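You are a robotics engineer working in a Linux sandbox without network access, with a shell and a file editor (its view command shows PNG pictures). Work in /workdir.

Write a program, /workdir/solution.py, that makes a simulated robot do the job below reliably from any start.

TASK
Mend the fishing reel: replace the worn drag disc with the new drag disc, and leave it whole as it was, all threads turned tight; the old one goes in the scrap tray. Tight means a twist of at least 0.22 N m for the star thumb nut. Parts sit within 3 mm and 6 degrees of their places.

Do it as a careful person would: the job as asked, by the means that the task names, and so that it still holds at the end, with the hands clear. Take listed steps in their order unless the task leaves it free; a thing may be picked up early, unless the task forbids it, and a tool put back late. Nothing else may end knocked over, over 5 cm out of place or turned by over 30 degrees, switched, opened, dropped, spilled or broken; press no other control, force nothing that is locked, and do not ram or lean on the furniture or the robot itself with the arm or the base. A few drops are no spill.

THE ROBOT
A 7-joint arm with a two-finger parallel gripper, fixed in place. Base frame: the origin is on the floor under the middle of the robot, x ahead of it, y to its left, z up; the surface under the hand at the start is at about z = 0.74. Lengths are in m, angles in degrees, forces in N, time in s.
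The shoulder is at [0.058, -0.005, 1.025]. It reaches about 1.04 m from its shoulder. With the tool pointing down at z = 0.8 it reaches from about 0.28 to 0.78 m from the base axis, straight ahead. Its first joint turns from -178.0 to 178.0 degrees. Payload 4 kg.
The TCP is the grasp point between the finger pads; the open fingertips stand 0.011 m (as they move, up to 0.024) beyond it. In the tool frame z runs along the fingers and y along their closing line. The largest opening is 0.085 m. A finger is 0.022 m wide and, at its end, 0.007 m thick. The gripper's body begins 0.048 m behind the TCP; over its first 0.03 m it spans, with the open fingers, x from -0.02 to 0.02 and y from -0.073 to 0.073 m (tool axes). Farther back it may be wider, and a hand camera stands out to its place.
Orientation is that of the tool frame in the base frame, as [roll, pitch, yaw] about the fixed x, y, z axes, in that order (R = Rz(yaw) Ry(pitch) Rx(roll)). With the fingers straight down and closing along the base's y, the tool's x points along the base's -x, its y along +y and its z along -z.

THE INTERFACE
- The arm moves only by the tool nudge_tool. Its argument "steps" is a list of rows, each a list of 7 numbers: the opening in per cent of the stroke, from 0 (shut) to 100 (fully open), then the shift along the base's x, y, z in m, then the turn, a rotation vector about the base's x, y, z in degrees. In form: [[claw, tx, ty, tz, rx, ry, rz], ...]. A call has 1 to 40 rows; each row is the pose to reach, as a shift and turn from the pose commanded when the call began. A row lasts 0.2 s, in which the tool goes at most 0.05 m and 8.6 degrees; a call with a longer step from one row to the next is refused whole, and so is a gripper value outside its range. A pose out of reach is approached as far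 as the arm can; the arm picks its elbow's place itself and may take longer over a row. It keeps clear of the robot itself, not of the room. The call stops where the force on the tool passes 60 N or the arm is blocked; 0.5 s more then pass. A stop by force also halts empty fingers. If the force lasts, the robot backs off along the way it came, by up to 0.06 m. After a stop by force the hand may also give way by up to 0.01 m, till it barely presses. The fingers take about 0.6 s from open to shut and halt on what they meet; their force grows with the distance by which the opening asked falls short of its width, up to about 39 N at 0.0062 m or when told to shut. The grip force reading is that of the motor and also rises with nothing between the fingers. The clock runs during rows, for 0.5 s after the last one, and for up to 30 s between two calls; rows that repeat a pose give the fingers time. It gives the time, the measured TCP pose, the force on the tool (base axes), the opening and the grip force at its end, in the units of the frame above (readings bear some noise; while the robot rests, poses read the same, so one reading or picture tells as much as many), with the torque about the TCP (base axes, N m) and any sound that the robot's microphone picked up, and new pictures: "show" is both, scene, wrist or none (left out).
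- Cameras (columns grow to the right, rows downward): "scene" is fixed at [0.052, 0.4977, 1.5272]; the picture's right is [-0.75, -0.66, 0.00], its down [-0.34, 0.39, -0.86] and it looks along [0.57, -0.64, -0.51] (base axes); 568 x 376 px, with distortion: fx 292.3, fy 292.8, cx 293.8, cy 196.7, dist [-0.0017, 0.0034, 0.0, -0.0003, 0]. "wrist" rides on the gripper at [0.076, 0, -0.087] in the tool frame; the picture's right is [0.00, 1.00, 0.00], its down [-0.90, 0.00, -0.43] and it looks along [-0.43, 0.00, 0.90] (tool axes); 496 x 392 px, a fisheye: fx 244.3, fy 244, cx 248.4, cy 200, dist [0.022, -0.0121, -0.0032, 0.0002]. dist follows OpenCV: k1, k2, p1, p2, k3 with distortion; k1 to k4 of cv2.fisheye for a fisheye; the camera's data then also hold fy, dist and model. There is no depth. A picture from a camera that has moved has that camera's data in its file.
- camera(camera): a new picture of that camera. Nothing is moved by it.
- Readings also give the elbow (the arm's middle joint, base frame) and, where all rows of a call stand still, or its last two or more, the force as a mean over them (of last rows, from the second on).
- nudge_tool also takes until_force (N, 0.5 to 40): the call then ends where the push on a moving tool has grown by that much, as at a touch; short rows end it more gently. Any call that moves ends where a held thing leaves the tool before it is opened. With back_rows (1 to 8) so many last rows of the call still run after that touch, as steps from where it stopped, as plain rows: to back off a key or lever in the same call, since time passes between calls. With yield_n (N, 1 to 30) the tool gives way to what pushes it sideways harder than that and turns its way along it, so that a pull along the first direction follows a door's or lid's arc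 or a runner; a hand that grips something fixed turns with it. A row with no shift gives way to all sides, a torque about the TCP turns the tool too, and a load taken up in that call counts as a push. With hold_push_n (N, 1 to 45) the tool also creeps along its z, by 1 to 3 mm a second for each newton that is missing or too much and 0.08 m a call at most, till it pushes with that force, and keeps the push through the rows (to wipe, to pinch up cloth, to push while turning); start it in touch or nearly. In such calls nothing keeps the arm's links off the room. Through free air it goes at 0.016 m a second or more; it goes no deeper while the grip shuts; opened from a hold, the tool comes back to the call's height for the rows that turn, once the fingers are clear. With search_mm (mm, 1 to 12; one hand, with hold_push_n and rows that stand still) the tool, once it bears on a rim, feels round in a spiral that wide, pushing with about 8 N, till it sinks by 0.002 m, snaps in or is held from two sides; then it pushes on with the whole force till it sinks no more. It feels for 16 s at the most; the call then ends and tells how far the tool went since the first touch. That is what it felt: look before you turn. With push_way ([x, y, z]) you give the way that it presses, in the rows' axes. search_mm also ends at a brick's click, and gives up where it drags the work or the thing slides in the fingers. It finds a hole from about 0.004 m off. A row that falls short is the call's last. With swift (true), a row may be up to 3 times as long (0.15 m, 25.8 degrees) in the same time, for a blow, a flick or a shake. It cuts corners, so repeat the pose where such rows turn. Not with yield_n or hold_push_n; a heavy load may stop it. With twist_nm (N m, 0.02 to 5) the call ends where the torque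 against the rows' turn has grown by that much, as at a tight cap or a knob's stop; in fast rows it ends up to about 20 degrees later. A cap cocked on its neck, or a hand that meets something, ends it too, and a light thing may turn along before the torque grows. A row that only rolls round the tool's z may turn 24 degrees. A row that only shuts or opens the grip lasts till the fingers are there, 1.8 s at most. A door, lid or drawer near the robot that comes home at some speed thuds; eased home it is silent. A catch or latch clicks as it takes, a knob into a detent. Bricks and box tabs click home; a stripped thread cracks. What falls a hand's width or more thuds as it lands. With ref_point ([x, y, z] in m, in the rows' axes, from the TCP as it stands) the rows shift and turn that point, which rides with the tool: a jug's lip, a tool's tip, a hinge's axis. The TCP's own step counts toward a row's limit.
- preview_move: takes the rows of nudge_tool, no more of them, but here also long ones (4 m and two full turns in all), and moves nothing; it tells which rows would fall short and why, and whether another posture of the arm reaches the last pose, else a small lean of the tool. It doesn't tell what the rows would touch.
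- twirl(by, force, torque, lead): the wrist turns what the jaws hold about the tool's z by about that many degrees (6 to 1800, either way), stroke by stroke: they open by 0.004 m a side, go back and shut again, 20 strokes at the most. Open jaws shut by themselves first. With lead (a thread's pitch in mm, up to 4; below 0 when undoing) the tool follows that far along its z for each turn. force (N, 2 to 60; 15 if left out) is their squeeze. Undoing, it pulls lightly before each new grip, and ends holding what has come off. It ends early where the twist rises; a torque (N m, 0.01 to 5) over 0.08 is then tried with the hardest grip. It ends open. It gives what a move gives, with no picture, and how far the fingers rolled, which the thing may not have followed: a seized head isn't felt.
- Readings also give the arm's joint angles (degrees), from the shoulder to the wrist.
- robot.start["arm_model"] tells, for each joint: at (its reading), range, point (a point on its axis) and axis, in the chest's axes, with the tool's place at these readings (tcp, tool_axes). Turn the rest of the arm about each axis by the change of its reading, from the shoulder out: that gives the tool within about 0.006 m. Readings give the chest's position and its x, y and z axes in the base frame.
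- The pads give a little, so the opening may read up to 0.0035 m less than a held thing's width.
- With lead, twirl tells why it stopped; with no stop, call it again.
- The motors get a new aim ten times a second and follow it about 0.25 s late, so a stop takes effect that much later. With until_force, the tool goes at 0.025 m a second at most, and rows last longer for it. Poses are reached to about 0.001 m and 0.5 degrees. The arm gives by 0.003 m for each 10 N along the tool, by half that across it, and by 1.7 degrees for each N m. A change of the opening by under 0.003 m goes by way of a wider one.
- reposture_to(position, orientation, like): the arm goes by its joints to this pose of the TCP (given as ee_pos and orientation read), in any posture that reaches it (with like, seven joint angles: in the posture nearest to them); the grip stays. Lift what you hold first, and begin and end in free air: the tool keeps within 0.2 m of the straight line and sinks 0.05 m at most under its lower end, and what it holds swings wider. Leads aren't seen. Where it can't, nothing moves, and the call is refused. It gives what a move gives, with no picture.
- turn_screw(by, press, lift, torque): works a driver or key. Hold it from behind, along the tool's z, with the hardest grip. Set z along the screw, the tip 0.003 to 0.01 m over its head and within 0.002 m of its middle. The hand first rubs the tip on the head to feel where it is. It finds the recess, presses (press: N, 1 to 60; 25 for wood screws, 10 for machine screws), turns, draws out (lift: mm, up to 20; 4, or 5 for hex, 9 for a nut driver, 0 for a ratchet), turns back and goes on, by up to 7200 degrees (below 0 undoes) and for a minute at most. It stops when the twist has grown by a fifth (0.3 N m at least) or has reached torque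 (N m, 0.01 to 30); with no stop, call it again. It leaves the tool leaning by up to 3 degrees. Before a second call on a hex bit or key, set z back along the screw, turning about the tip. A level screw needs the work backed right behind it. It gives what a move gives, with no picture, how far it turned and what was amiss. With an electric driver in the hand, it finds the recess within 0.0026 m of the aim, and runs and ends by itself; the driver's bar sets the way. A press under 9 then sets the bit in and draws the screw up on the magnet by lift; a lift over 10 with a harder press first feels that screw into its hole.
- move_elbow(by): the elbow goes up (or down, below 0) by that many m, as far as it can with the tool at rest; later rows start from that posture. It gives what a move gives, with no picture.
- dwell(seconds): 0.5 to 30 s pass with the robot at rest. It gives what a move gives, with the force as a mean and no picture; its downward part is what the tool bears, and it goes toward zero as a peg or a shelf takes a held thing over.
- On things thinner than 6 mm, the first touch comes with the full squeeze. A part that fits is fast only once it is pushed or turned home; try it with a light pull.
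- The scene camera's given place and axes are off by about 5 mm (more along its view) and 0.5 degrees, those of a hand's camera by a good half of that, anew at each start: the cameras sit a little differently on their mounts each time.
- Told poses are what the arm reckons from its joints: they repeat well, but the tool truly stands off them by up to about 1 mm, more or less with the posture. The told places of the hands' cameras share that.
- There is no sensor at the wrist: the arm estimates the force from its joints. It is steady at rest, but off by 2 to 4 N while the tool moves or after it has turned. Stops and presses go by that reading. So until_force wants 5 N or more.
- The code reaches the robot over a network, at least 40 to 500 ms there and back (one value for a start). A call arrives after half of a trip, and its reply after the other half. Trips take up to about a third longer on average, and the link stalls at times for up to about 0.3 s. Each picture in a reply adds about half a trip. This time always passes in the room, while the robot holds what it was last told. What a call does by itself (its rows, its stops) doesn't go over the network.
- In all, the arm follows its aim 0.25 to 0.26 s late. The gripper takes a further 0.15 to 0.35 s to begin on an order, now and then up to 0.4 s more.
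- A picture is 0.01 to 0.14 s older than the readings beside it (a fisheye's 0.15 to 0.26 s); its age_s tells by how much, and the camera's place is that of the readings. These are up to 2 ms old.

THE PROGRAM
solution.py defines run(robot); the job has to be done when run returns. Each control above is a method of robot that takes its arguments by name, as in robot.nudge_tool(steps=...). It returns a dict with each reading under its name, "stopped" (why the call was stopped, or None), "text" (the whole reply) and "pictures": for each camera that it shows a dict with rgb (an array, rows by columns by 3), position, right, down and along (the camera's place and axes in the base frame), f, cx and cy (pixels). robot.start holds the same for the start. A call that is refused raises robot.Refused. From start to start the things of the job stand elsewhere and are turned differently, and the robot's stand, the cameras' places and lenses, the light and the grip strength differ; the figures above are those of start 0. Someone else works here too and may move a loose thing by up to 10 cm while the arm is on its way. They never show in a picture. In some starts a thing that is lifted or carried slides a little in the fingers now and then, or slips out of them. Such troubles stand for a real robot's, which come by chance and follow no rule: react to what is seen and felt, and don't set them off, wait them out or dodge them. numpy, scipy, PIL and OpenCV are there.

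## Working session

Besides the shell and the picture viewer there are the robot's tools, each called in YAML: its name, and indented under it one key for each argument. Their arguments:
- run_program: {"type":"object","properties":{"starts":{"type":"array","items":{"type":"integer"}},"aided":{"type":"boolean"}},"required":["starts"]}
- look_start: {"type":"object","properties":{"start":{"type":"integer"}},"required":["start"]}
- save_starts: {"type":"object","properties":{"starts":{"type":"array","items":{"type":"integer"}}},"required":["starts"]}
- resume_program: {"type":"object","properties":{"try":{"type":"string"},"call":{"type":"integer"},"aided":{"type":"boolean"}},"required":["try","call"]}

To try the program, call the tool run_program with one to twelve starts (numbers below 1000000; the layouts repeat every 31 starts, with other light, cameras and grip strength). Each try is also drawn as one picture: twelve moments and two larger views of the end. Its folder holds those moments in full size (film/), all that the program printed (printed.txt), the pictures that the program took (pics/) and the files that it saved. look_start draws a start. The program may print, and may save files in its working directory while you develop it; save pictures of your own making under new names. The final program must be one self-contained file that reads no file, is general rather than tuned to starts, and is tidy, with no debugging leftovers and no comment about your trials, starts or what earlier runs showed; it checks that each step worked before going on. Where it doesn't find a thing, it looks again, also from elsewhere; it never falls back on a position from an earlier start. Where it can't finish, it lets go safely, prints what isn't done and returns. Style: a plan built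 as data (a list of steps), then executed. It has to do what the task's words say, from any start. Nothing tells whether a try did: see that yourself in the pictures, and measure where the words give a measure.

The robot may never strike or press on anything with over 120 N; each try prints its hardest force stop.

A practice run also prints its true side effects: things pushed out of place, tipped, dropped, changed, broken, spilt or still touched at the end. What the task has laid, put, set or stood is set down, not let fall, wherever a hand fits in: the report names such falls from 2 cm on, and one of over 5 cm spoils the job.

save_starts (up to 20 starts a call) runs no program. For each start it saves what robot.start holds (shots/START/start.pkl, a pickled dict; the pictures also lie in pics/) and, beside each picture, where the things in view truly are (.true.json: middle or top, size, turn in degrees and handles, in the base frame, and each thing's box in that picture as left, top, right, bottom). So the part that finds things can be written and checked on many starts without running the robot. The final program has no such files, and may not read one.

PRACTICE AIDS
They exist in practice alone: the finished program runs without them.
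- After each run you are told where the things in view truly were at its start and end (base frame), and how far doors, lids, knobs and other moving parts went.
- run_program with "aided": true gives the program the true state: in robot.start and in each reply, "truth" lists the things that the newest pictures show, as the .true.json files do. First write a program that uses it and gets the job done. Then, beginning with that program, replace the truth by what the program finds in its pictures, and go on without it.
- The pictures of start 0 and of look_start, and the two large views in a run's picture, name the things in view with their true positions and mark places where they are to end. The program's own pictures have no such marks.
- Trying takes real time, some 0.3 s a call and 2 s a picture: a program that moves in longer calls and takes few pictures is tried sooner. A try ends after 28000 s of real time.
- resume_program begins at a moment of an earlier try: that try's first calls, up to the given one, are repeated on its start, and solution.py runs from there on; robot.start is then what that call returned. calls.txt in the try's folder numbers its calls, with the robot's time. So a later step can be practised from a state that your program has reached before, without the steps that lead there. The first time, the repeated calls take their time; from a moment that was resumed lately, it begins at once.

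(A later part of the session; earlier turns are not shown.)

```bash
cd /workdir; python3 -c "
import pickle,json,cv2,numpy as np,scipy
print(cv2.__version__,np.__version__,scipy.__version__)
for s in range(40):
    d=pickle.load(open(f'shots/{s}/start.pkl','rb'))
    T={}
    for c in ['scene','wrist']:
        for t in json.load(open(f'shots/{s}/pics/000_{c}.true.json'))['things']:
            T.setdefault(t['name'],t)
    print(s,d['ee_pos'],d['orientation'],d['chest position'],d['pictures']['scene']['position'],d['pictures']['scene']['rgb'].shape,d['pictures']['wrist']['rgb'].shape,d['pictures']['wrist']['f'])
    for n,t in T.items(): print('    ',n,t.get('centre',t.get('top')),t['size'],t['yaw'],t.get('foot_top_z'))
for c in ['scene','wrist']:
  for k in range(2):
    ims=[cv2.resize(pickle.load(open(f'shots/{s}/start.pkl','rb'))['pictures'][c]['rgb'][...,::-1],(496,376)) for s in range(k*16,k*16+16)]
    cv2.imwrite(f'pics/m_{c}{k}.png',np.vstack([np.hstack(ims[i*4:i*4+4]) for i in range(4)]))
"
```

```text
4.12.0 2.3.5 1.16.1
0 [0.3711, -0.2711, 1.1373] [-179.9, 0.0, 180.0] [-0.0, -0.0, 1.0247] [0.052  0.4977 1.5272] (376, 568, 3) (392, 496, 3) 244.3
     reel spool [0.61, -0.08, 0.799] [0.1, 0.1, 0.05] -90.0 [0.774, 0.824]
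     new drag disc [0.483, 0.136, 0.744] [0.038, 0.036, 0.009] -70.0 [0.74, 0.749]
     pressure plate [0.61, -0.08, 0.826] [0.038, 0.036, 0.013] -90.0 [0.82, 0.833]
     star thumb nut [0.61, -0.08, 0.839] [0.046, 0.043, 0.012] -90.0 [0.833, 0.845]
     spindle cap [0.61, -0.08, 0.856] [0.016, 0.016, 0.015] -90.0 [0.849, 0.864]
     reel scrap [0.624, -0.277, 0.744] [0.109, 0.084] -81.0 None
1 [0.2952, 0.3359, 1.1269] [180.0, -0.1, 180.0] [0.0, 0.0001, 1.0247] [0.0503 0.6484 1.5259] (376, 568, 3) (392, 496, 3) 244.3
     reel spool [0.488, 0.445, 0.799] [0.1, 0.1, 0.05] -45.0 [0.774, 0.824]
     new drag disc [0.373, 0.561, 0.744] [0.038, 0.036, 0.009] -2.0 [0.74, 0.749]
     pressure plate [0.488, 0.445, 0.826] [0.038, 0.036, 0.013] -45.0 [0.82, 0.833]
     star thumb nut [0.488, 0.445, 0.839] [0.046, 0.043, 0.012] -45.0 [0.833, 0.845]
     spindle cap [0.488, 0.445, 0.856] [0.016, 0.016, 0.015] -45.0 [0.849, 0.864]
     worn drag disc [0.488, 0.445, 0.815] [0.038, 0.036, 0.009] -45.0 [0.811, 0.82]
     reel scrap [0.642, 0.291, 0.744] [0.109, 0.084] -78.0 None
2 [0.1019, 0.3622, 1.106] [-180.0, 0.0, -179.9] [-0.0001, -0.0, 1.0248] [ 0.3989 -0.6475  1.5268] (376, 568, 3) (392, 496, 3) 244.3
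     reel spool [0.594, 0.34, 0.799] [0.1, 0.1, 0.05] -45.0 [0.774, 0.824]
     new drag disc [0.537, 0.486, 0.744] [0.038, 0.036, 0.009] -51.0 [0.74, 0.749]
     pressure plate [0.594, 0.34, 0.826] [0.038, 0.036, 0.013] -45.0 [0.82, 0.833]
     star thumb nut [0.594, 0.34, 0.839] [0.046, 0.043, 0.012] -45.0 [0.833, 0.845]
     spindle cap [0.594, 0.34, 0.856] [0.016, 0.016, 0.015] -45.0 [0.849, 0.864]
     worn drag disc [0.594, 0.34, 0.815] [0.038, 0.036, 0.009] -45.0 [0.811, 0.82]
     reel scrap [0.626, 0.179, 0.744] [0.109, 0.084] -43.0 None
3 [0.2836, 0.2473, 1.1355] [-180.0, 0.0, 180.0] [-0.0, 0.0001, 1.0248] [0.0521 0.5    1.3663] (376, 568, 3) (392, 496, 3) 244.3
     reel spool [0.18, 0.61, 0.799] [0.1, 0.1, 0.05] 0.0 [0.774, 0.824]
     new drag disc [0.151, 0.432, 0.744] [0.038, 0.036, 0.009] 126.0 [0.74, 0.749]
     pressure plate [0.18, 0.61, 0.826] [0.038, 0.036, 0.013] 0.0 [0.82, 0.833]
     star thumb nut [0.18, 0.61, 0.839] [0.046, 0.043, 0.012] 0.0 [0.833, 0.845]
     spindle cap [0.18, 0.61, 0.856] [0.016, 0.016, 0.015] 0.0 [0.849, 0.864]
     worn drag disc [0.18, 0.61, 0.815] [0.038, 0.036, 0.009] 0.0 [0.811, 0.82]
     reel scrap [0.328, 0.513, 0.744] [0.109, 0.084] 5.0 None
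4 [0.4236, 0.1805, 1.09] [180.0, 0.2, -180.0] [-0.0, -0.0, 1.0249] [ 0.0523 -0.6482  1.367 ] (376, 568, 3) (392, 496, 3) 244.3
     reel spool [0.61, -0.18, 0.799] [0.1, 0.1, 0.05] -90.0 [0.774, 0.824]
     new drag disc [0.398, -0.216, 0.744] [0.038, 0.036, 0.009] 124.0 [0.74, 0.749]
     pressure plate [0.61, -0.18, 0.826] [0.038, 0.036, 0.013] -90.0 [0.82, 0.833]
     star thumb nut [0.61, -0.18, 0.839] [0.046, 0.043, 0.012] -90.0 [0.833, 0.845]
     spindle cap [0.61, -0.18, 0.856] [0.016, 0.016, 0.015] -90.0 [0.849, 0.864]
     worn drag disc [0.61, -0.18, 0.815] [0.038, 0.036, 0.009] -90.0 [0.811, 0.82]
     reel scrap [0.625, -0.418, 0.744] [0.109, 0.084] -110.0 None
     coil pin [0.565, 0.255, 0.768] [0.026, 0.026, 0.043] -90.0 [0.746, 0.789]
     mosquito coil [0.645, 0.255, 0.778] [0.054, 0.051, 0.005] -90.0 [0.776, 0.781]
     coil rest [0.61, 0.255, 0.761] [0.07, 0.15, 0.043] -90.0 [0.74, 0.783]
5 [0.2935, 0.2356, 1.1153] [180.0, 0.0, -180.0] [0.0001, -0.0, 1.0247] [0.0512 0.6474 1.5269] (376, 568, 3) (392, 496, 3) 244.3
     reel spool [0.558, 0.446, 0.799] [0.1, 0.1, 0.05] -45.0 [0.774, 0.824]
     new drag disc [0.332, 0.456, 0.744] [0.038, 0.036, 0.009] 139.0 [0.74, 0.749]
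     pressure plate [0.558, 0.446, 0.826] [0.038, 0.036, 0.013] -45.0 [0.82, 0.833]
     star thumb nut [0.558, 0.446, 0.839] [0.046, 0.043, 0.012] -45.0 [0.833, 0.845]
     spindle cap [0.558, 0.446, 0.856] [0.016, 0.016, 0.015] -45.0 [0.849, 0.864]
     worn drag disc [0.558, 0.446, 0.815] [0.038, 0.036, 0.009] -45.0 [0.811, 0.82]
     reel scrap [0.554, 0.249, 0.744] [0.109, 0.084] -66.0 None
6 [0.5282, 0.1288, 1.0777] [179.9, 0.0, 180.0] [-0.0002, -0.0, 1.0248] [0.3997 0.6485 1.5259] (376, 568, 3) (392, 496, 3) 244.3
     reel spool [0.523, 0.481, 0.799] [0.1, 0.1, 0.05] -45.0 [0.774, 0.824]
     new drag disc [0.378, 0.596, 0.744] [0.038, 0.036, 0.009] -16.0 [0.74, 0.749]
     pressure plate [0.523, 0.481, 0.826] [0.038, 0.036, 0.013] -45.0 [0.82, 0.833]
     star thumb nut [0.523, 0.481, 0.839] [0.046, 0.043, 0.012] -45.0 [0.833, 0.845]
     spindle cap [0.523, 0.481, 0.856] [0.016, 0.016, 0.015] -45.0 [0.849, 0.864]
     worn drag disc [0.523, 0.481, 0.815] [0.038, 0.036, 0.009] -45.0 [0.811, 0.82]
     reel scrap [0.6, 0.318, 0.744] [0.109, 0.084] -67.0 None
     scrap tray [0.6, 0.318, 0.751] [0.115, 0.09, 0.022] -67.0 [0.74, 0.762]
7 [0.4024, 0.1344, 1.0561] [-180.0, 0.0, -180.0] [-0.0001, -0.0, 1.0248] [ 0.0529 -0.4986  1.3677] (376, 568, 3) (392, 496, 3) 244.3
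     reel spool [0.629, 0.375, 0.799] [0.1, 0.1, 0.05] -45.0 [0.774, 0.824]
     new drag disc [0.487, 0.453, 0.744] [0.038, 0.036, 0.009] 65.0 [0.74, 0.749]
     pressure plate [0.629, 0.375, 0.826] [0.038, 0.036, 0.013] -45.0 [0.82, 0.833]
     star thumb nut [0.629, 0.375, 0.839] [0.046, 0.043, 0.012] -45.0 [0.833, 0.845]
     spindle cap [0.629, 0.375, 0.856] [0.016, 0.016, 0.015] -45.0 [0.849, 0.864]
     worn drag disc [0.629, 0.375, 0.815] [0.038, 0.036, 0.009] -45.0 [0.811, 0.82]
     reel scrap [0.686, 0.165, 0.744] [0.109, 0.084] -50.0 None
     scrap tray [0.686, 0.165, 0.751] [0.115, 0.09, 0.022] -50.0 [0.74, 0.762]
8 [0.3069, 0.2171, 1.1174] [-180.0, 0.0, 180.0] [0.0, 0.0001, 1.0247] [ 0.4012 -0.6471  1.3674] (376, 568, 3) (392, 496, 3) 244.3
     reel spool [0.23, 0.61, 0.799] [0.1, 0.1, 0.05] 0.0 [0.774, 0.824]
     new drag disc [0.217, 0.421, 0.744] [0.038, 0.036, 0.009] -95.0 [0.74, 0.749]
     pressure plate [0.23, 0.61, 0.826] [0.038, 0.036, 0.013] 0.0 [0.82, 0.833]
     star thumb nut [0.23, 0.61, 0.839] [0.046, 0.043, 0.012] 0.0 [0.833, 0.845]
     spindle cap [0.23, 0.61, 0.856] [0.016, 0.016, 0.015] 0.0 [0.849, 0.864]
     worn drag disc [0.23, 0.61, 0.815] [0.038, 0.036, 0.009] 0.0 [0.811, 0.82]
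     reel scrap [0.448, 0.684, 0.744] [0.109, 0.084] -5.0 None
9 [0.4188, 0.1895, 1.1211] [180.0, 0.0, -179.8] [0.0001, 0.0001, 1.0249] [ 0.2219 -0.4978  1.527 ] (376, 568, 3) (392, 496, 3) 244.3
     reel spool [0.558, 0.375, 0.799] [0.1, 0.1, 0.05] -45.0 [0.774, 0.824]
     new drag disc [0.452, 0.445, 0.744] [0.038, 0.036, 0.009] 173.0 [0.74, 0.749]
     pressure plate [0.558, 0.375, 0.826] [0.038, 0.036, 0.013] -45.0 [0.82, 0.833]
     star thumb nut [0.558, 0.375, 0.839] [0.046, 0.043, 0.012] -45.0 [0.833, 0.845]
     spindle cap [0.558, 0.375, 0.856] [0.016, 0.016, 0.015] -45.0 [0.849, 0.864]
     worn drag disc [0.558, 0.375, 0.815] [0.038, 0.036, 0.009] -45.0 [0.811, 0.82]
     reel scrap [0.712, 0.208, 0.744] [0.109, 0.084] -8.0 None
10 [0.3623, -0.3521, 1.0576] [-179.9, 0.0, 179.9] [-0.0001, -0.0001, 1.0249] [0.219  0.6472 1.5272] (376, 568, 3) (392, 496, 3) 244.3
     reel spool [0.56, -0.23, 0.799] [0.1, 0.1, 0.05] -90.0 [0.774, 0.824]
     new drag disc [0.395, -0.3, 0.744] [0.038, 0.036, 0.009] -51.0 [0.74, 0.749]
     pressure plate [0.56, -0.23, 0.826] [0.038, 0.036, 0.013] -90.0 [0.82, 0.833]
     star thumb nut [0.56, -0.23, 0.839] [0.046, 0.043, 0.012] -90.0 [0.833, 0.845]
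     spindle cap [0.56, -0.23, 0.856] [0.016, 0.016, 0.015] -90.0 [0.849, 0.864]
     worn drag disc [0.56, -0.23, 0.815] [0.038, 0.036, 0.009] -90.0 [0.811, 0.82]
     reel scrap [0.513, -0.417, 0.744] [0.109, 0.084] -87.0 None
     scrap tray [0.513, -0.417, 0.751] [0.115, 0.09, 0.022] -87.0 [0.74, 0.762]
11 [0.2009, 0.4133, 1.0589] [-180.0, 0.0, 180.0] [0.0, -0.0001, 1.0249] [0.3996 0.65   1.5255] (376, 568, 3) (392, 496, 3) 244.3
     reel spool [0.18, 0.61, 0.799] [0.1, 0.1, 0.05] 0.0 [0.774, 0.824]
     new drag disc [0.16, 0.524, 0.744] [0.038, 0.036, 0.009] -57.0 [0.74, 0.749]
     pressure plate [0.18, 0.61, 0.826] [0.038, 0.036, 0.013] 0.0 [0.82, 0.833]
     star thumb nut [0.18, 0.61, 0.839] [0.046, 0.043, 0.012] 0.0 [0.833, 0.845]
     spindle cap [0.18, 0.61, 0.856] [0.016, 0.016, 0.015] 0.0 [0.849, 0.864]
     worn drag disc [0.18, 0.61, 0.815] [0.038, 0.036, 0.009] 0.0 [0.811, 0.82]
     reel scrap [0.349, 0.48, 0.744] [0.109, 0.084] 13.0 None
     scrap tray [0.349, 0.48, 0.751] [0.115, 0.09, 0.022] 13.0 [0.74, 0.762]
12 [0.4351, -0.3243, 1.0512] [-180.0, -0.1, 180.0] [0.0, 0.0001, 1.0247] [0.0523 0.6477 1.3676] (376, 568, 3) (392, 496, 3) 244.3
     reel spool [0.61, -0.08, 0.799] [0.1, 0.1, 0.05] -90.0 [0.774, 0.824]
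     new drag disc [0.504, -0.025, 0.744] [0.038, 0.036, 0.009] 15.0 [0.74, 0.749]
     pressure plate [0.61, -0.08, 0.826] [0.038, 0.036, 0.013] -90.0 [0.82, 0.833]
     star thumb nut [0.61, -0.08, 0.839] [0.046, 0.043, 0.012] -90.0 [0.833, 0.845]
     spindle cap [0.61, -0.08, 0.856] [0.016, 0.016, 0.015] -90.0 [0.849, 0.864]
     worn drag disc [0.61, -0.08, 0.815] [0.038, 0.036, 0.009] -90.0 [0.811, 0.82]
     reel scrap [0.465, -0.199, 0.744] [0.109, 0.084] -105.0 None
     scrap tray [0.465, -0.199, 0.751] [0.115, 0.09, 0.022] -105.0 [0.74, 0.762]
13 [0.3508, -0.2979, 1.1031] [-180.0, -0.1, 179.8] [0.0001, 0.0002, 1.0249] [ 0.4006 -0.4978  1.3664] (376, 568, 3) (392, 496, 3) 244.3
     reel spool [0.56, -0.03, 0.799] [0.1, 0.1, 0.05] -90.0 [0.774, 0.824]
     new drag disc [0.581, 0.135, 0.744] [0.038, 0.036, 0.009] 148.0 [0.74, 0.749]
     pressure plate [0.56, -0.03, 0.826] [0.038, 0.036, 0.013] -90.0 [0.82, 0.833]
     star thumb nut [0.56, -0.03, 0.839] [0.046, 0.043, 0.012] -90.0 [0.833, 0.845]
     spindle cap [0.56, -0.03, 0.856] [0.016, 0.016, 0.015] -90.0 [0.849, 0.864]
     worn drag disc [0.56, -0.03, 0.815] [0.038, 0.036, 0.009] -90.0 [0.811, 0.82]
     reel scrap [0.456, -0.239, 0.744] [0.109, 0.084] -72.0 None
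     scrap tray [0.456, -0.239, 0.751] [0.115, 0.09, 0.022] -72.0 [0.74, 0.762]
14 [0.4559, 0.0599, 1.0437] [180.0, 0.0, 180.0] [-0.0, 0.0001, 1.0249] [0.0503 0.4972 1.525 ] (376, 568, 3) (392, 496, 3) 244.3
     reel spool [0.558, 0.375, 0.799] [0.1, 0.1, 0.05] -45.0 [0.774, 0.824]
     new drag disc [0.376, 0.468, 0.744] [0.038, 0.036, 0.009] 4.0 [0.74, 0.749]
     pressure plate [0.558, 0.375, 0.826] [0.038, 0.036, 0.013] -45.0 [0.82, 0.833]
     star thumb nut [0.558, 0.375, 0.839] [0.046, 0.043, 0.012] -45.0 [0.833, 0.845]
     spindle cap [0.558, 0.375, 0.856] [0.016, 0.016, 0.015] -45.0 [0.849, 0.864]
     worn drag disc [0.558, 0.375, 0.815] [0.038, 0.036, 0.009] -45.0 [0.811, 0.82]
     reel scrap [0.574, 0.175, 0.744] [0.109, 0.084] -71.0 None
     scrap tray [0.574, 0.175, 0.751] [0.115, 0.09, 0.022] -71.0 [0.74, 0.762]
15 [0.4568, -0.0507, 1.0693] [-179.9, 0.0, -179.9] [0.0, 0.0001, 1.0248] [0.2225 0.6485 1.367 ] (376, 568, 3) (392, 496, 3) 244.3
     reel spool [0.558, 0.375, 0.799] [0.1, 0.1, 0.05] -45.0 [0.774, 0.824]
     new drag disc [0.421, 0.343, 0.744] [0.038, 0.036, 0.009] -28.0 [0.74, 0.749]
     pressure plate [0.558, 0.375, 0.826] [0.038, 0.036, 0.013] -45.0 [0.82, 0.833]
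     star thumb nut [0.558, 0.375, 0.839] [0.046, 0.043, 0.012] -45.0 [0.833, 0.845]
     spindle cap [0.558, 0.375, 0.856] [0.016, 0.016, 0.015] -45.0 [0.849, 0.864]
     worn drag disc [0.558, 0.375, 0.815] [0.038, 0.036, 0.009] -45.0 [0.811, 0.82]
     reel scrap [0.533, 0.204, 0.744] [0.109, 0.084] -82.0 None
     scrap tray [0.533, 0.204, 0.751] [0.115, 0.09, 0.022] -82.0 [0.74, 0.762]
16 [0.257, 0.2744, 1.1267] [-180.0, 0.0, 180.0] [0.0, -0.0, 1.025] [0.3982 0.6487 1.3663] (376, 568, 3) (392, 496, 3) 244.3
     reel spool [0.523, 0.41, 0.799] [0.1, 0.1, 0.05] -45.0 [0.774, 0.824]
     new drag disc [0.461, 0.546, 0.744] [0.038, 0.036, 0.009] -34.0 [0.74, 0.749]
     pressure plate [0.523, 0.41, 0.826] [0.038, 0.036, 0.013] -45.0 [0.82, 0.833]
     star thumb nut [0.523, 0.41, 0.839] [0.046, 0.043, 0.012] -45.0 [0.833, 0.845]
     spindle cap [0.523, 0.41, 0.856] [0.016, 0.016, 0.015] -45.0 [0.849, 0.864]
     worn drag disc [0.523, 0.41, 0.815] [0.038, 0.036, 0.009] -45.0 [0.811, 0.82]
     reel scrap [0.505, 0.225, 0.744] [0.109, 0.084] -28.0 None
17 [0.4048, 0.1426, 1.0948] [180.0, 0.0, 180.0] [-0.0001, 0.0001, 1.0247] [ 0.2224 -0.4984  1.367 ] (376, 568, 3) (392, 496, 3) 244.3
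     reel spool [0.71, -0.13, 0.799] [0.1, 0.1, 0.05] -90.0 [0.774, 0.824]
     new drag disc [0.637, 0.0, 0.744] [0.038, 0.036, 0.009] -151.0 [0.74, 0.749]
     pressure plate [0.71, -0.13, 0.826] [0.038, 0.036, 0.013] -90.0 [0.82, 0.833]
     star thumb nut [0.71, -0.13, 0.839] [0.046, 0.043, 0.012] -90.0 [0.833, 0.845]
     spindle cap [0.71, -0.13, 0.856] [0.016, 0.016, 0.015] -90.0 [0.849, 0.864]
     reel scrap [0.577, -0.201, 0.744] [0.109, 0.084] -66.0 None
18 [0.4474, 0.0723, 1.065] [-179.9, 0.0, 179.8] [0.0, 0.0, 1.0247] [ 0.2206 -0.4989  1.5258] (376, 568, 3) (392, 496, 3) 244.3
     reel spool [0.56, -0.13, 0.799] [0.1, 0.1, 0.05] -90.0 [0.774, 0.824]
     new drag disc [0.635, -0.019, 0.744] [0.038, 0.036, 0.009] 33.0 [0.74, 0.749]
     pressure plate [0.56, -0.13, 0.826] [0.038, 0.036, 0.013] -90.0 [0.82, 0.833]
     star thumb nut [0.56, -0.13, 0.839] [0.046, 0.043, 0.012] -90.0 [0.833, 0.845]
     spindle cap [0.56, -0.13, 0.856] [0.016, 0.016, 0.015] -90.0 [0.849, 0.864]
     worn drag disc [0.56, -0.13, 0.815] [0.038, 0.036, 0.009] -90.0 [0.811, 0.82]
     reel scrap [0.487, -0.291, 0.744] [0.109, 0.084] -118.0 None
     coil pin [0.515, 0.305, 0.768] [0.026, 0.026, 0.043] -90.0 [0.746, 0.789]
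     mosquito coil [0.595, 0.305, 0.778] [0.054, 0.051, 0.005] -90.0 [0.776, 0.781]
     coil rest [0.56, 0.305, 0.761] [0.07, 0.15, 0.043] -90.0 [0.74, 0.783]
19 [0.4718, 0.2621, 1.093] [180.0, 0.0, -180.0] [-0.0, -0.0002, 1.0247] [ 0.2196 -0.4972  1.3668] (376, 568, 3) (392, 496, 3) 244.3
     reel spool [0.558, 0.375, 0.799] [0.1, 0.1, 0.05] -45.0 [0.774, 0.824]
     new drag disc [0.456, 0.52, 0.744] [0.038, 0.036, 0.009] -16.0 [0.74, 0.749]
     pressure plate [0.558, 0.375, 0.826] [0.038, 0.036, 0.013] -45.0 [0.82, 0.833]
     star thumb nut [0.558, 0.375, 0.839] [0.046, 0.043, 0.012] -45.0 [0.833, 0.845]
     spindle cap [0.558, 0.375, 0.856] [0.016, 0.016, 0.015] -45.0 [0.849, 0.864]
     worn drag disc [0.558, 0.375, 0.815] [0.038, 0.036, 0.009] -45.0 [0.811, 0.82]
     reel scrap [0.667, 0.164, 0.744] [0.109, 0.084] -55.0 None
     scrap tray [0.667, 0.164, 0.751] [0.115, 0.09, 0.022] -55.0 [0.74, 0.762]
20 [0.2994, 0.3485, 1.0532] [-180.0, -0.1, 180.0] [0.0001, -0.0, 1.025] [ 0.0528 -0.648   1.5284] (376, 568, 3) (392, 496, 3) 244.3
     reel spool [0.558, 0.375, 0.799] [0.1, 0.1, 0.05] -45.0 [0.774, 0.824]
     new drag disc [0.454, 0.457, 0.744] [0.038, 0.036, 0.009] -173.0 [0.74, 0.749]
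     pressure plate [0.558, 0.375, 0.826] [0.038, 0.036, 0.013] -45.0 [0.82, 0.833]
     star thumb nut [0.558, 0.375, 0.839] [0.046, 0.043, 0.012] -45.0 [0.833, 0.845]
     spindle cap [0.558, 0.375, 0.856] [0.016, 0.016, 0.015] -45.0 [0.849, 0.864]
     worn drag disc [0.558, 0.375, 0.815] [0.038, 0.036, 0.009] -45.0 [0.811, 0.82]
     reel scrap [0.428, 0.308, 0.744] [0.109, 0.084] -151.0 None
     scrap tray [0.428, 0.308, 0.751] [0.115, 0.09, 0.022] -151.0 [0.74, 0.762]
     coil pin [0.219, 0.651, 0.768] [0.026, 0.026, 0.043] -45.0 [0.746, 0.789]
21 [0.2946, 0.3532, 1.0988] [179.9, 0.0, -180.0] [0.0001, -0.0001, 1.0249] [ 0.2209 -0.6472  1.367 ] (376, 568, 3) (392, 496, 3) 244.3
     reel spool [0.594, 0.339, 0.799] [0.1, 0.1, 0.05] -45.0 [0.774, 0.824]
     new drag disc [0.417, 0.29, 0.744] [0.038, 0.036, 0.009] -8.0 [0.74, 0.749]
     pressure plate [0.594, 0.339, 0.826] [0.038, 0.036, 0.013] -45.0 [0.82, 0.833]
     star thumb nut [0.594, 0.339, 0.839] [0.046, 0.043, 0.012] -45.0 [0.833, 0.845]
     spindle cap [0.594, 0.339, 0.856] [0.016, 0.016, 0.015] -45.0 [0.849, 0.864]
     worn drag disc [0.594, 0.339, 0.815] [0.038, 0.036, 0.009] -45.0 [0.811, 0.82]
     reel scrap [0.563, 0.178, 0.744] [0.109, 0.084] -70.0 None
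     coil pin [0.255, 0.615, 0.768] [0.026, 0.026, 0.043] -45.0 [0.746, 0.789]
22 [0.204, 0.412, 1.0868] [179.9, 0.0, -180.0] [-0.0, 0.0001, 1.0248] [ 0.2212 -0.4967  1.3685] (376, 568, 3) (392, 496, 3) 244.3
     reel spool [0.558, 0.375, 0.799] [0.1, 0.1, 0.05] -45.0 [0.774, 0.824]
     new drag disc [0.395, 0.36, 0.744] [0.038, 0.036, 0.009] 178.0 [0.74, 0.749]
     pressure plate [0.558, 0.375, 0.826] [0.038, 0.036, 0.013] -45.0 [0.82, 0.833]
     star thumb nut [0.558, 0.375, 0.839] [0.046, 0.043, 0.012] -45.0 [0.833, 0.845]
     spindle cap [0.558, 0.375, 0.856] [0.016, 0.016, 0.015] -45.0 [0.849, 0.864]
     worn drag disc [0.558, 0.375, 0.815] [0.038, 0.036, 0.009] -45.0 [0.811, 0.82]
     reel scrap [0.535, 0.217, 0.744] [0.109, 0.084] -46.0 None
     coil pin [0.219, 0.651, 0.768] [0.026, 0.026, 0.043] -45.0 [0.746, 0.789]
     mosquito coil [0.275, 0.707, 0.778] [0.054, 0.051, 0.005] -45.0 [0.776, 0.781]
     coil rest [0.251, 0.682, 0.761] [0.07, 0.15, 0.043] -45.0 [0.74, 0.783]
23 [0.0966, 0.3639, 1.1177] [180.0, 0.0, -180.0] [-0.0, 0.0, 1.0249] [ 0.3996 -0.4976  1.5265] (376, 568, 3) (392, 496, 3) 244.3
     reel spool [0.18, 0.61, 0.799] [0.1, 0.1, 0.05] 0.0 [0.774, 0.824]
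     new drag disc [0.056, 0.642, 0.744] [0.038, 0.036, 0.009] -172.0 [0.74, 0.749]
     pressure plate [0.18, 0.61, 0.826] [0.038, 0.036, 0.013] 0.0 [0.82, 0.833]
     star thumb nut [0.18, 0.61, 0.839] [0.046, 0.043, 0.012] 0.0 [0.833, 0.845]
     spindle cap [0.18, 0.61, 0.856] [0.016, 0.016, 0.015] 0.0 [0.849, 0.864]
     worn drag disc [0.18, 0.61, 0.815] [0.038, 0.036, 0.009] 0.0 [0.811, 0.82]
     reel scrap [0.421, 0.557, 0.744] [0.109, 0.084] 40.0 None
24 [0.4571, 0.0511, 1.1221] [-180.0, 0.1, 180.0] [-0.0001, 0.0, 1.0249] [0.4013 0.4974 1.3671] (376, 568, 3) (392, 496, 3) 244.3
     reel spool [0.56, -0.03, 0.799] [0.1, 0.1, 0.05] -90.0 [0.774, 0.824]
     new drag disc [0.476, 0.091, 0.744] [0.038, 0.036, 0.009] -103.0 [0.74, 0.749]
     pressure plate [0.56, -0.03, 0.826] [0.038, 0.036, 0.013] -90.0 [0.82, 0.833]
     star thumb nut [0.56, -0.03, 0.839] [0.046, 0.043, 0.012] -90.0 [0.833, 0.845]
     spindle cap [0.56, -0.03, 0.856] [0.016, 0.016, 0.015] -90.0 [0.849, 0.864]
     worn drag disc [0.56, -0.03, 0.815] [0.038, 0.036, 0.009] -90.0 [0.811, 0.82]
     reel scrap [0.585, -0.261, 0.744] [0.109, 0.084] -111.0 None
     reel leaflet [0.784, 0.018, 0.873] [0.42, 0.193, 0.265] -85.0 [0.74, 1.005]
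25 [0.4434, 0.1222, 1.0501] [180.0, 0.0, 180.0] [-0.0001, 0.0002, 1.0247] [0.0524 0.6491 1.3667] (376, 568, 3) (392, 496, 3) 244.3
     reel spool [0.558, 0.446, 0.799] [0.1, 0.1, 0.05] -45.0 [0.774, 0.824]
     new drag disc [0.404, 0.356, 0.744] [0.038, 0.036, 0.009] 75.0 [0.74, 0.749]
     pressure plate [0.558, 0.446, 0.826] [0.038, 0.036, 0.013] -45.0 [0.82, 0.833]
     star thumb nut [0.558, 0.446, 0.839] [0.046, 0.043, 0.012] -45.0 [0.833, 0.845]
     spindle cap [0.558, 0.446, 0.856] [0.016, 0.016, 0.015] -45.0 [0.849, 0.864]
     worn drag disc [0.558, 0.446, 0.815] [0.038, 0.036, 0.009] -45.0 [0.811, 0.82]
     reel scrap [0.592, 0.252, 0.744] [0.109, 0.084] -72.0 None
     scrap tray [0.592, 0.252, 0.751] [0.115, 0.09, 0.022] -72.0 [0.74, 0.762]
26 [0.1903, 0.3245, 1.1461] [-180.0, 0.0, -180.0] [-0.0001, -0.0002, 1.0247] [0.3986 0.6479 1.3666] (376, 568, 3) (392, 496, 3) 244.3
     reel spool [0.488, 0.446, 0.799] [0.1, 0.1, 0.05] -45.0 [0.774, 0.824]
     new drag disc [0.356, 0.492, 0.744] [0.038, 0.036, 0.009] 45.0 [0.74, 0.749]
     pressure plate [0.488, 0.446, 0.826] [0.038, 0.036, 0.013] -45.0 [0.82, 0.833]
     star thumb nut [0.488, 0.446, 0.839] [0.046, 0.043, 0.012] -45.0 [0.833, 0.845]
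     spindle cap [0.488, 0.446, 0.856] [0.016, 0.016, 0.015] -45.0 [0.849, 0.864]
     worn drag disc [0.488, 0.446, 0.815] [0.038, 0.036, 0.009] -45.0 [0.811, 0.82]
     reel scrap [0.599, 0.291, 0.744] [0.109, 0.084] -38.0 None
27 [0.4182, 0.1904, 1.1071] [179.9, 0.0, -180.0] [0.0002, -0.0, 1.0247] [0.2227 0.6494 1.3669] (376, 568, 3) (392, 496, 3) 244.3
     reel spool [0.558, 0.446, 0.799] [0.1, 0.1, 0.05] -45.0 [0.774, 0.824]
     new drag disc [0.466, 0.417, 0.744] [0.038, 0.036, 0.009] -121.0 [0.74, 0.749]
     pressure plate [0.558, 0.446, 0.826] [0.038, 0.036, 0.013] -45.0 [0.82, 0.833]
     star thumb nut [0.558, 0.446, 0.839] [0.046, 0.043, 0.012] -45.0 [0.833, 0.845]
     spindle cap [0.558, 0.446, 0.856] [0.016, 0.016, 0.015] -45.0 [0.849, 0.864]
     worn drag disc [0.558, 0.446, 0.815] [0.038, 0.036, 0.009] -45.0 [0.811, 0.82]
     reel scrap [0.518, 0.277, 0.744] [0.109, 0.084] -70.0 None
     scrap tray [0.518, 0.277, 0.751] [0.115, 0.09, 0.022] -70.0 [0.74, 0.762]
28 [0.4372, -0.0213, 1.0552] [-179.8, 0.1, -179.8] [0.0001, 0.0, 1.0249] [0.2196 0.6476 1.3665] (376, 568, 3) (392, 496, 3) 244.3
     reel spool [0.558, 0.375, 0.799] [0.1, 0.1, 0.05] -45.0 [0.774, 0.824]
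     new drag disc [0.383, 0.38, 0.744] [0.038, 0.036, 0.009] 148.0 [0.74, 0.749]
     pressure plate [0.558, 0.375, 0.826] [0.038, 0.036, 0.013] -45.0 [0.82, 0.833]
     star thumb nut [0.558, 0.375, 0.839] [0.046, 0.043, 0.012] -45.0 [0.833, 0.845]
     spindle cap [0.558, 0.375, 0.856] [0.016, 0.016, 0.015] -45.0 [0.849, 0.864]
     worn drag disc [0.558, 0.375, 0.815] [0.038, 0.036, 0.009] -45.0 [0.811, 0.82]
     reel scrap [0.679, 0.201, 0.744] [0.109, 0.084] -23.0 None
29 [0.3731, 0.0497, 1.1463] [-180.0, 0.0, 180.0] [-0.0, -0.0001, 1.0248] [ 0.0528 -0.4987  1.5274] (376, 568, 3) (392, 496, 3) 244.3
     reel spool [0.629, 0.304, 0.799] [0.1, 0.1, 0.05] -45.0 [0.774, 0.824]
     new drag disc [0.504, 0.413, 0.744] [0.038, 0.036, 0.009] 176.0 [0.74, 0.749]
     pressure plate [0.629, 0.304, 0.826] [0.038, 0.036, 0.013] -45.0 [0.82, 0.833]
     star thumb nut [0.629, 0.304, 0.839] [0.046, 0.043, 0.012] -45.0 [0.833, 0.845]
     spindle cap [0.629, 0.304, 0.856] [0.016, 0.016, 0.015] -45.0 [0.849, 0.864]
     worn drag disc [0.629, 0.304, 0.815] [0.038, 0.036, 0.009] -45.0 [0.811, 0.82]
     reel scrap [0.756, 0.122, 0.744] [0.109, 0.084] -48.0 None
30 [0.2799, 0.2512, 1.125] [180.0, 0.0, -179.8] [-0.0, -0.0, 1.0246] [0.3978 0.6491 1.3665] (376, 568, 3) (392, 496, 3) 244.3
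     reel spool [0.08, 0.61, 0.799] [0.1, 0.1, 0.05] 0.0 [0.774, 0.824]
     new drag disc [0.102, 0.501, 0.744] [0.038, 0.036, 0.009] 71.0 [0.74, 0.749]
     pressure plate [0.08, 0.61, 0.826] [0.038, 0.036, 0.013] 0.0 [0.82, 0.833]
     star thumb nut [0.08, 0.61, 0.839] [0.046, 0.043, 0.012] 0.0 [0.833, 0.845]
     spindle cap [0.08, 0.61, 0.856] [0.016, 0.016, 0.015] 0.0 [0.849, 0.864]
     worn drag disc [0.08, 0.61, 0.815] [0.038, 0.036, 0.009] 0.0 [0.811, 0.82]
     reel scrap [0.26, 0.567, 0.744] [0.109, 0.084] -28.0 None
31 [0.46, -0.0017, 1.0748] [-179.8, 0.0, -179.7] [-0.0001, -0.0001, 1.0248] [ 0.3995 -0.6479  1.5263] (376, 568, 3) (392, 496, 3) 244.3
     reel spool [0.61, -0.08, 0.799] [0.1, 0.1, 0.05] -90.0 [0.774, 0.824]
     new drag disc [0.483, 0.136, 0.744] [0.038, 0.036, 0.009] -70.0 [0.74, 0.749]
     pressure plate [0.61, -0.08, 0.826] [0.038, 0.036, 0.013] -90.0 [0.82, 0.833]
     star thumb nut [0.61, -0.08, 0.839] [0.046, 0.043, 0.012] -90.0 [0.833, 0.845]
     spindle cap [0.61, -0.08, 0.856] [0.016, 0.016, 0.015] -90.0 [0.849, 0.864]
     worn drag disc [0.61, -0.08, 0.815] [0.038, 0.036, 0.009] -90.0 [0.811, 0.82]
     reel scrap [0.624, -0.277, 0.744] [0.109, 0.084] -81.0 None
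32 [0.1322, 0.3526, 1.124] [179.8, -0.1, 179.9] [-0.0002, 0.0001, 1.025] [0.0517 0.6481 1.3666] (376, 568, 3) (392, 496, 3) 244.3
     reel spool [0.488, 0.446, 0.799] [0.1, 0.1, 0.05] -45.0 [0.774, 0.824]
     new drag disc [0.372, 0.561, 0.744] [0.038, 0.036, 0.009] -2.0 [0.74, 0.749]
     pressure plate [0.488, 0.446, 0.826] [0.038, 0.036, 0.013] -45.0 [0.82, 0.833]
     star thumb nut [0.488, 0.446, 0.839] [0.046, 0.043, 0.012] -45.0 [0.833, 0.845]
     spindle cap [0.488, 0.446, 0.856] [0.016, 0.016, 0.015] -45.0 [0.849, 0.864]
     worn drag disc [0.488, 0.446, 0.815] [0.038, 0.036, 0.009] -45.0 [0.811, 0.82]
     reel scrap [0.642, 0.291, 0.744] [0.109, 0.084] -78.0 None
33 [0.1244, 0.4029, 1.0834] [180.0, 0.0, 180.0] [0.0001, -0.0001, 1.0248] [0.4004 0.6482 1.526 ] (376, 568, 3) (392, 496, 3) 244.3
     reel spool [0.594, 0.34, 0.799] [0.1, 0.1, 0.05] -45.0 [0.774, 0.824]
     new drag disc [0.537, 0.486, 0.744] [0.038, 0.036, 0.009] -51.0 [0.74, 0.749]
     pressure plate [0.594, 0.34, 0.826] [0.038, 0.036, 0.013] -45.0 [0.82, 0.833]
     star thumb nut [0.594, 0.34, 0.839] [0.046, 0.043, 0.012] -45.0 [0.833, 0.845]
     spindle cap [0.594, 0.34, 0.856] [0.016, 0.016, 0.015] -45.0 [0.849, 0.864]
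     worn drag disc [0.594, 0.34, 0.815] [0.038, 0.036, 0.009] -45.0 [0.811, 0.82]
     reel scrap [0.626, 0.179, 0.744] [0.109, 0.084] -43.0 None
     coil pin [0.254, 0.615, 0.768] [0.026, 0.026, 0.043] -45.0 [0.746, 0.789]
     coil rest [0.286, 0.647, 0.761] [0.07, 0.15, 0.043] -45.0 [0.74, 0.783]
     mosquito coil [0.311, 0.672, 0.778] [0.054, 0.051, 0.005] -45.0 [0.776, 0.781]
34 [0.3105, 0.339, 1.0567] [-180.0, 0.0, -180.0] [-0.0, -0.0001, 1.0246] [0.3988 0.5006 1.3658] (376, 568, 3) (392, 496, 3) 244.3
     reel spool [0.18, 0.61, 0.799] [0.1, 0.1, 0.05] 0.0 [0.774, 0.824]
     new drag disc [0.151, 0.432, 0.744] [0.038, 0.036, 0.009] 126.0 [0.74, 0.749]
     pressure plate [0.18, 0.61, 0.826] [0.038, 0.036, 0.013] 0.0 [0.82, 0.833]
     star thumb nut [0.18, 0.61, 0.839] [0.046, 0.043, 0.012] 0.0 [0.833, 0.845]
     spindle cap [0.18, 0.61, 0.856] [0.016, 0.016, 0.015] 0.0 [0.849, 0.864]
     worn drag disc [0.18, 0.61, 0.815] [0.038, 0.036, 0.009] 0.0 [0.811, 0.82]
     reel scrap [0.328, 0.513, 0.744] [0.109, 0.084] 5.0 None
     scrap tray [0.328, 0.513, 0.751] [0.115, 0.09, 0.022] 5.0 [0.74, 0.762]
35 [0.2429, -0.287, 1.1388] [180.0, 0.0, -180.0] [-0.0, 0.0001, 1.0249] [0.2221 0.6474 1.5281] (376, 568, 3) (392, 496, 3) 244.3
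     reel spool [0.61, -0.18, 0.799] [0.1, 0.1, 0.05] -90.0 [0.774, 0.824]
     new drag disc [0.398, -0.216, 0.744] [0.038, 0.036, 0.009] 124.0 [0.74, 0.749]
     pressure plate [0.61, -0.18, 0.826] [0.038, 0.036, 0.013] -90.0 [0.82, 0.833]
     star thumb nut [0.61, -0.18, 0.839] [0.046, 0.043, 0.012] -90.0 [0.833, 0.845]
     spindle cap [0.61, -0.18, 0.856] [0.016, 0.016, 0.015] -90.0 [0.849, 0.864]
     worn drag disc [0.61, -0.18, 0.815] [0.038, 0.036, 0.009] -90.0 [0.811, 0.82]
     reel scrap [0.625, -0.418, 0.744] [0.109, 0.084] -110.0 None
36 [0.3743, -0.0415, 1.135] [179.9, 0.0, -180.0] [-0.0001, 0.0001, 1.0249] [ 0.0493 -0.6468  1.5278] (376, 568, 3) (392, 496, 3) 244.3
     reel spool [0.558, 0.446, 0.799] [0.1, 0.1, 0.05] -45.0 [0.774, 0.824]
     new drag disc [0.332, 0.456, 0.744] [0.038, 0.036, 0.009] 139.0 [0.74, 0.749]
     pressure plate [0.558, 0.446, 0.826] [0.038, 0.036, 0.013] -45.0 [0.82, 0.833]
     star thumb nut [0.558, 0.446, 0.839] [0.046, 0.043, 0.012] -45.0 [0.833, 0.845]
     spindle cap [0.558, 0.446, 0.856] [0.016, 0.016, 0.015] -45.0 [0.849, 0.864]
     worn drag disc [0.558, 0.446, 0.815] [0.038, 0.036, 0.009] -45.0 [0.811, 0.82]
     reel scrap [0.554, 0.249, 0.744] [0.109, 0.084] -66.0 None
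37 [0.0463, 0.3734, 1.1058] [179.9, 0.0, -179.9] [0.0001, -0.0001, 1.0247] [ 0.0509 -0.6469  1.5278] (376, 568, 3) (392, 496, 3) 244.3
     reel spool [0.523, 0.481, 0.799] [0.1, 0.1, 0.05] -45.0 [0.774, 0.824]
     new drag disc [0.378, 0.596, 0.744] [0.038, 0.036, 0.009] -16.0 [0.74, 0.749]
     pressure plate [0.523, 0.481, 0.826] [0.038, 0.036, 0.013] -45.0 [0.82, 0.833]
     star thumb nut [0.523, 0.481, 0.839] [0.046, 0.043, 0.012] -45.0 [0.833, 0.845]
     worn drag disc [0.523, 0.481, 0.815] [0.038, 0.036, 0.009] -45.0 [0.811, 0.82]
     reel scrap [0.6, 0.318, 0.744] [0.109, 0.084] -67.0 None
38 [0.4582, -0.0364, 1.0933] [-180.0, 0.0, -179.9] [-0.0, 0.0, 1.0248] [ 0.0498 -0.6472  1.5269] (376, 568, 3) (392, 496, 3) 244.3
     reel spool [0.629, 0.375, 0.799] [0.1, 0.1, 0.05] -45.0 [0.774, 0.824]
     new drag disc [0.487, 0.453, 0.744] [0.038, 0.036, 0.009] 65.0 [0.74, 0.749]
     pressure plate [0.629, 0.375, 0.826] [0.038, 0.036, 0.013] -45.0 [0.82, 0.833]
     star thumb nut [0.629, 0.375, 0.839] [0.046, 0.043, 0.012] -45.0 [0.833, 0.845]
     spindle cap [0.629, 0.375, 0.856] [0.016, 0.016, 0.015] -45.0 [0.849, 0.864]
     worn drag disc [0.629, 0.375, 0.815] [0.038, 0.036, 0.009] -45.0 [0.811, 0.82]
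     reel scrap [0.686, 0.165, 0.744] [0.109, 0.084] -50.0 None
39 [0.3163, 0.2808, 1.1092] [-180.0, 0.0, 179.9] [-0.0001, -0.0, 1.0248] [ 0.4023 -0.4978  1.5276] (376, 568, 3) (392, 496, 3) 244.3
     reel spool [0.23, 0.61, 0.799] [0.1, 0.1, 0.05] 0.0 [0.774, 0.824]
     new drag disc [0.217, 0.421, 0.744] [0.038, 0.036, 0.009] -95.0 [0.74, 0.749]
     pressure plate [0.23, 0.61, 0.826] [0.038, 0.036, 0.013] 0.0 [0.82, 0.833]
     star thumb nut [0.23, 0.61, 0.839] [0.046, 0.043, 0.012] 0.0 [0.833, 0.845]
     spindle cap [0.23, 0.61, 0.856] [0.016, 0.016, 0.015] 0.0 [0.849, 0.864]
     worn drag disc [0.23, 0.61, 0.815] [0.038, 0.036, 0.009] 0.0 [0.811, 0.82]
     reel scrap [0.448, 0.684, 0.744] [0.109, 0.084] -5.0 None
```

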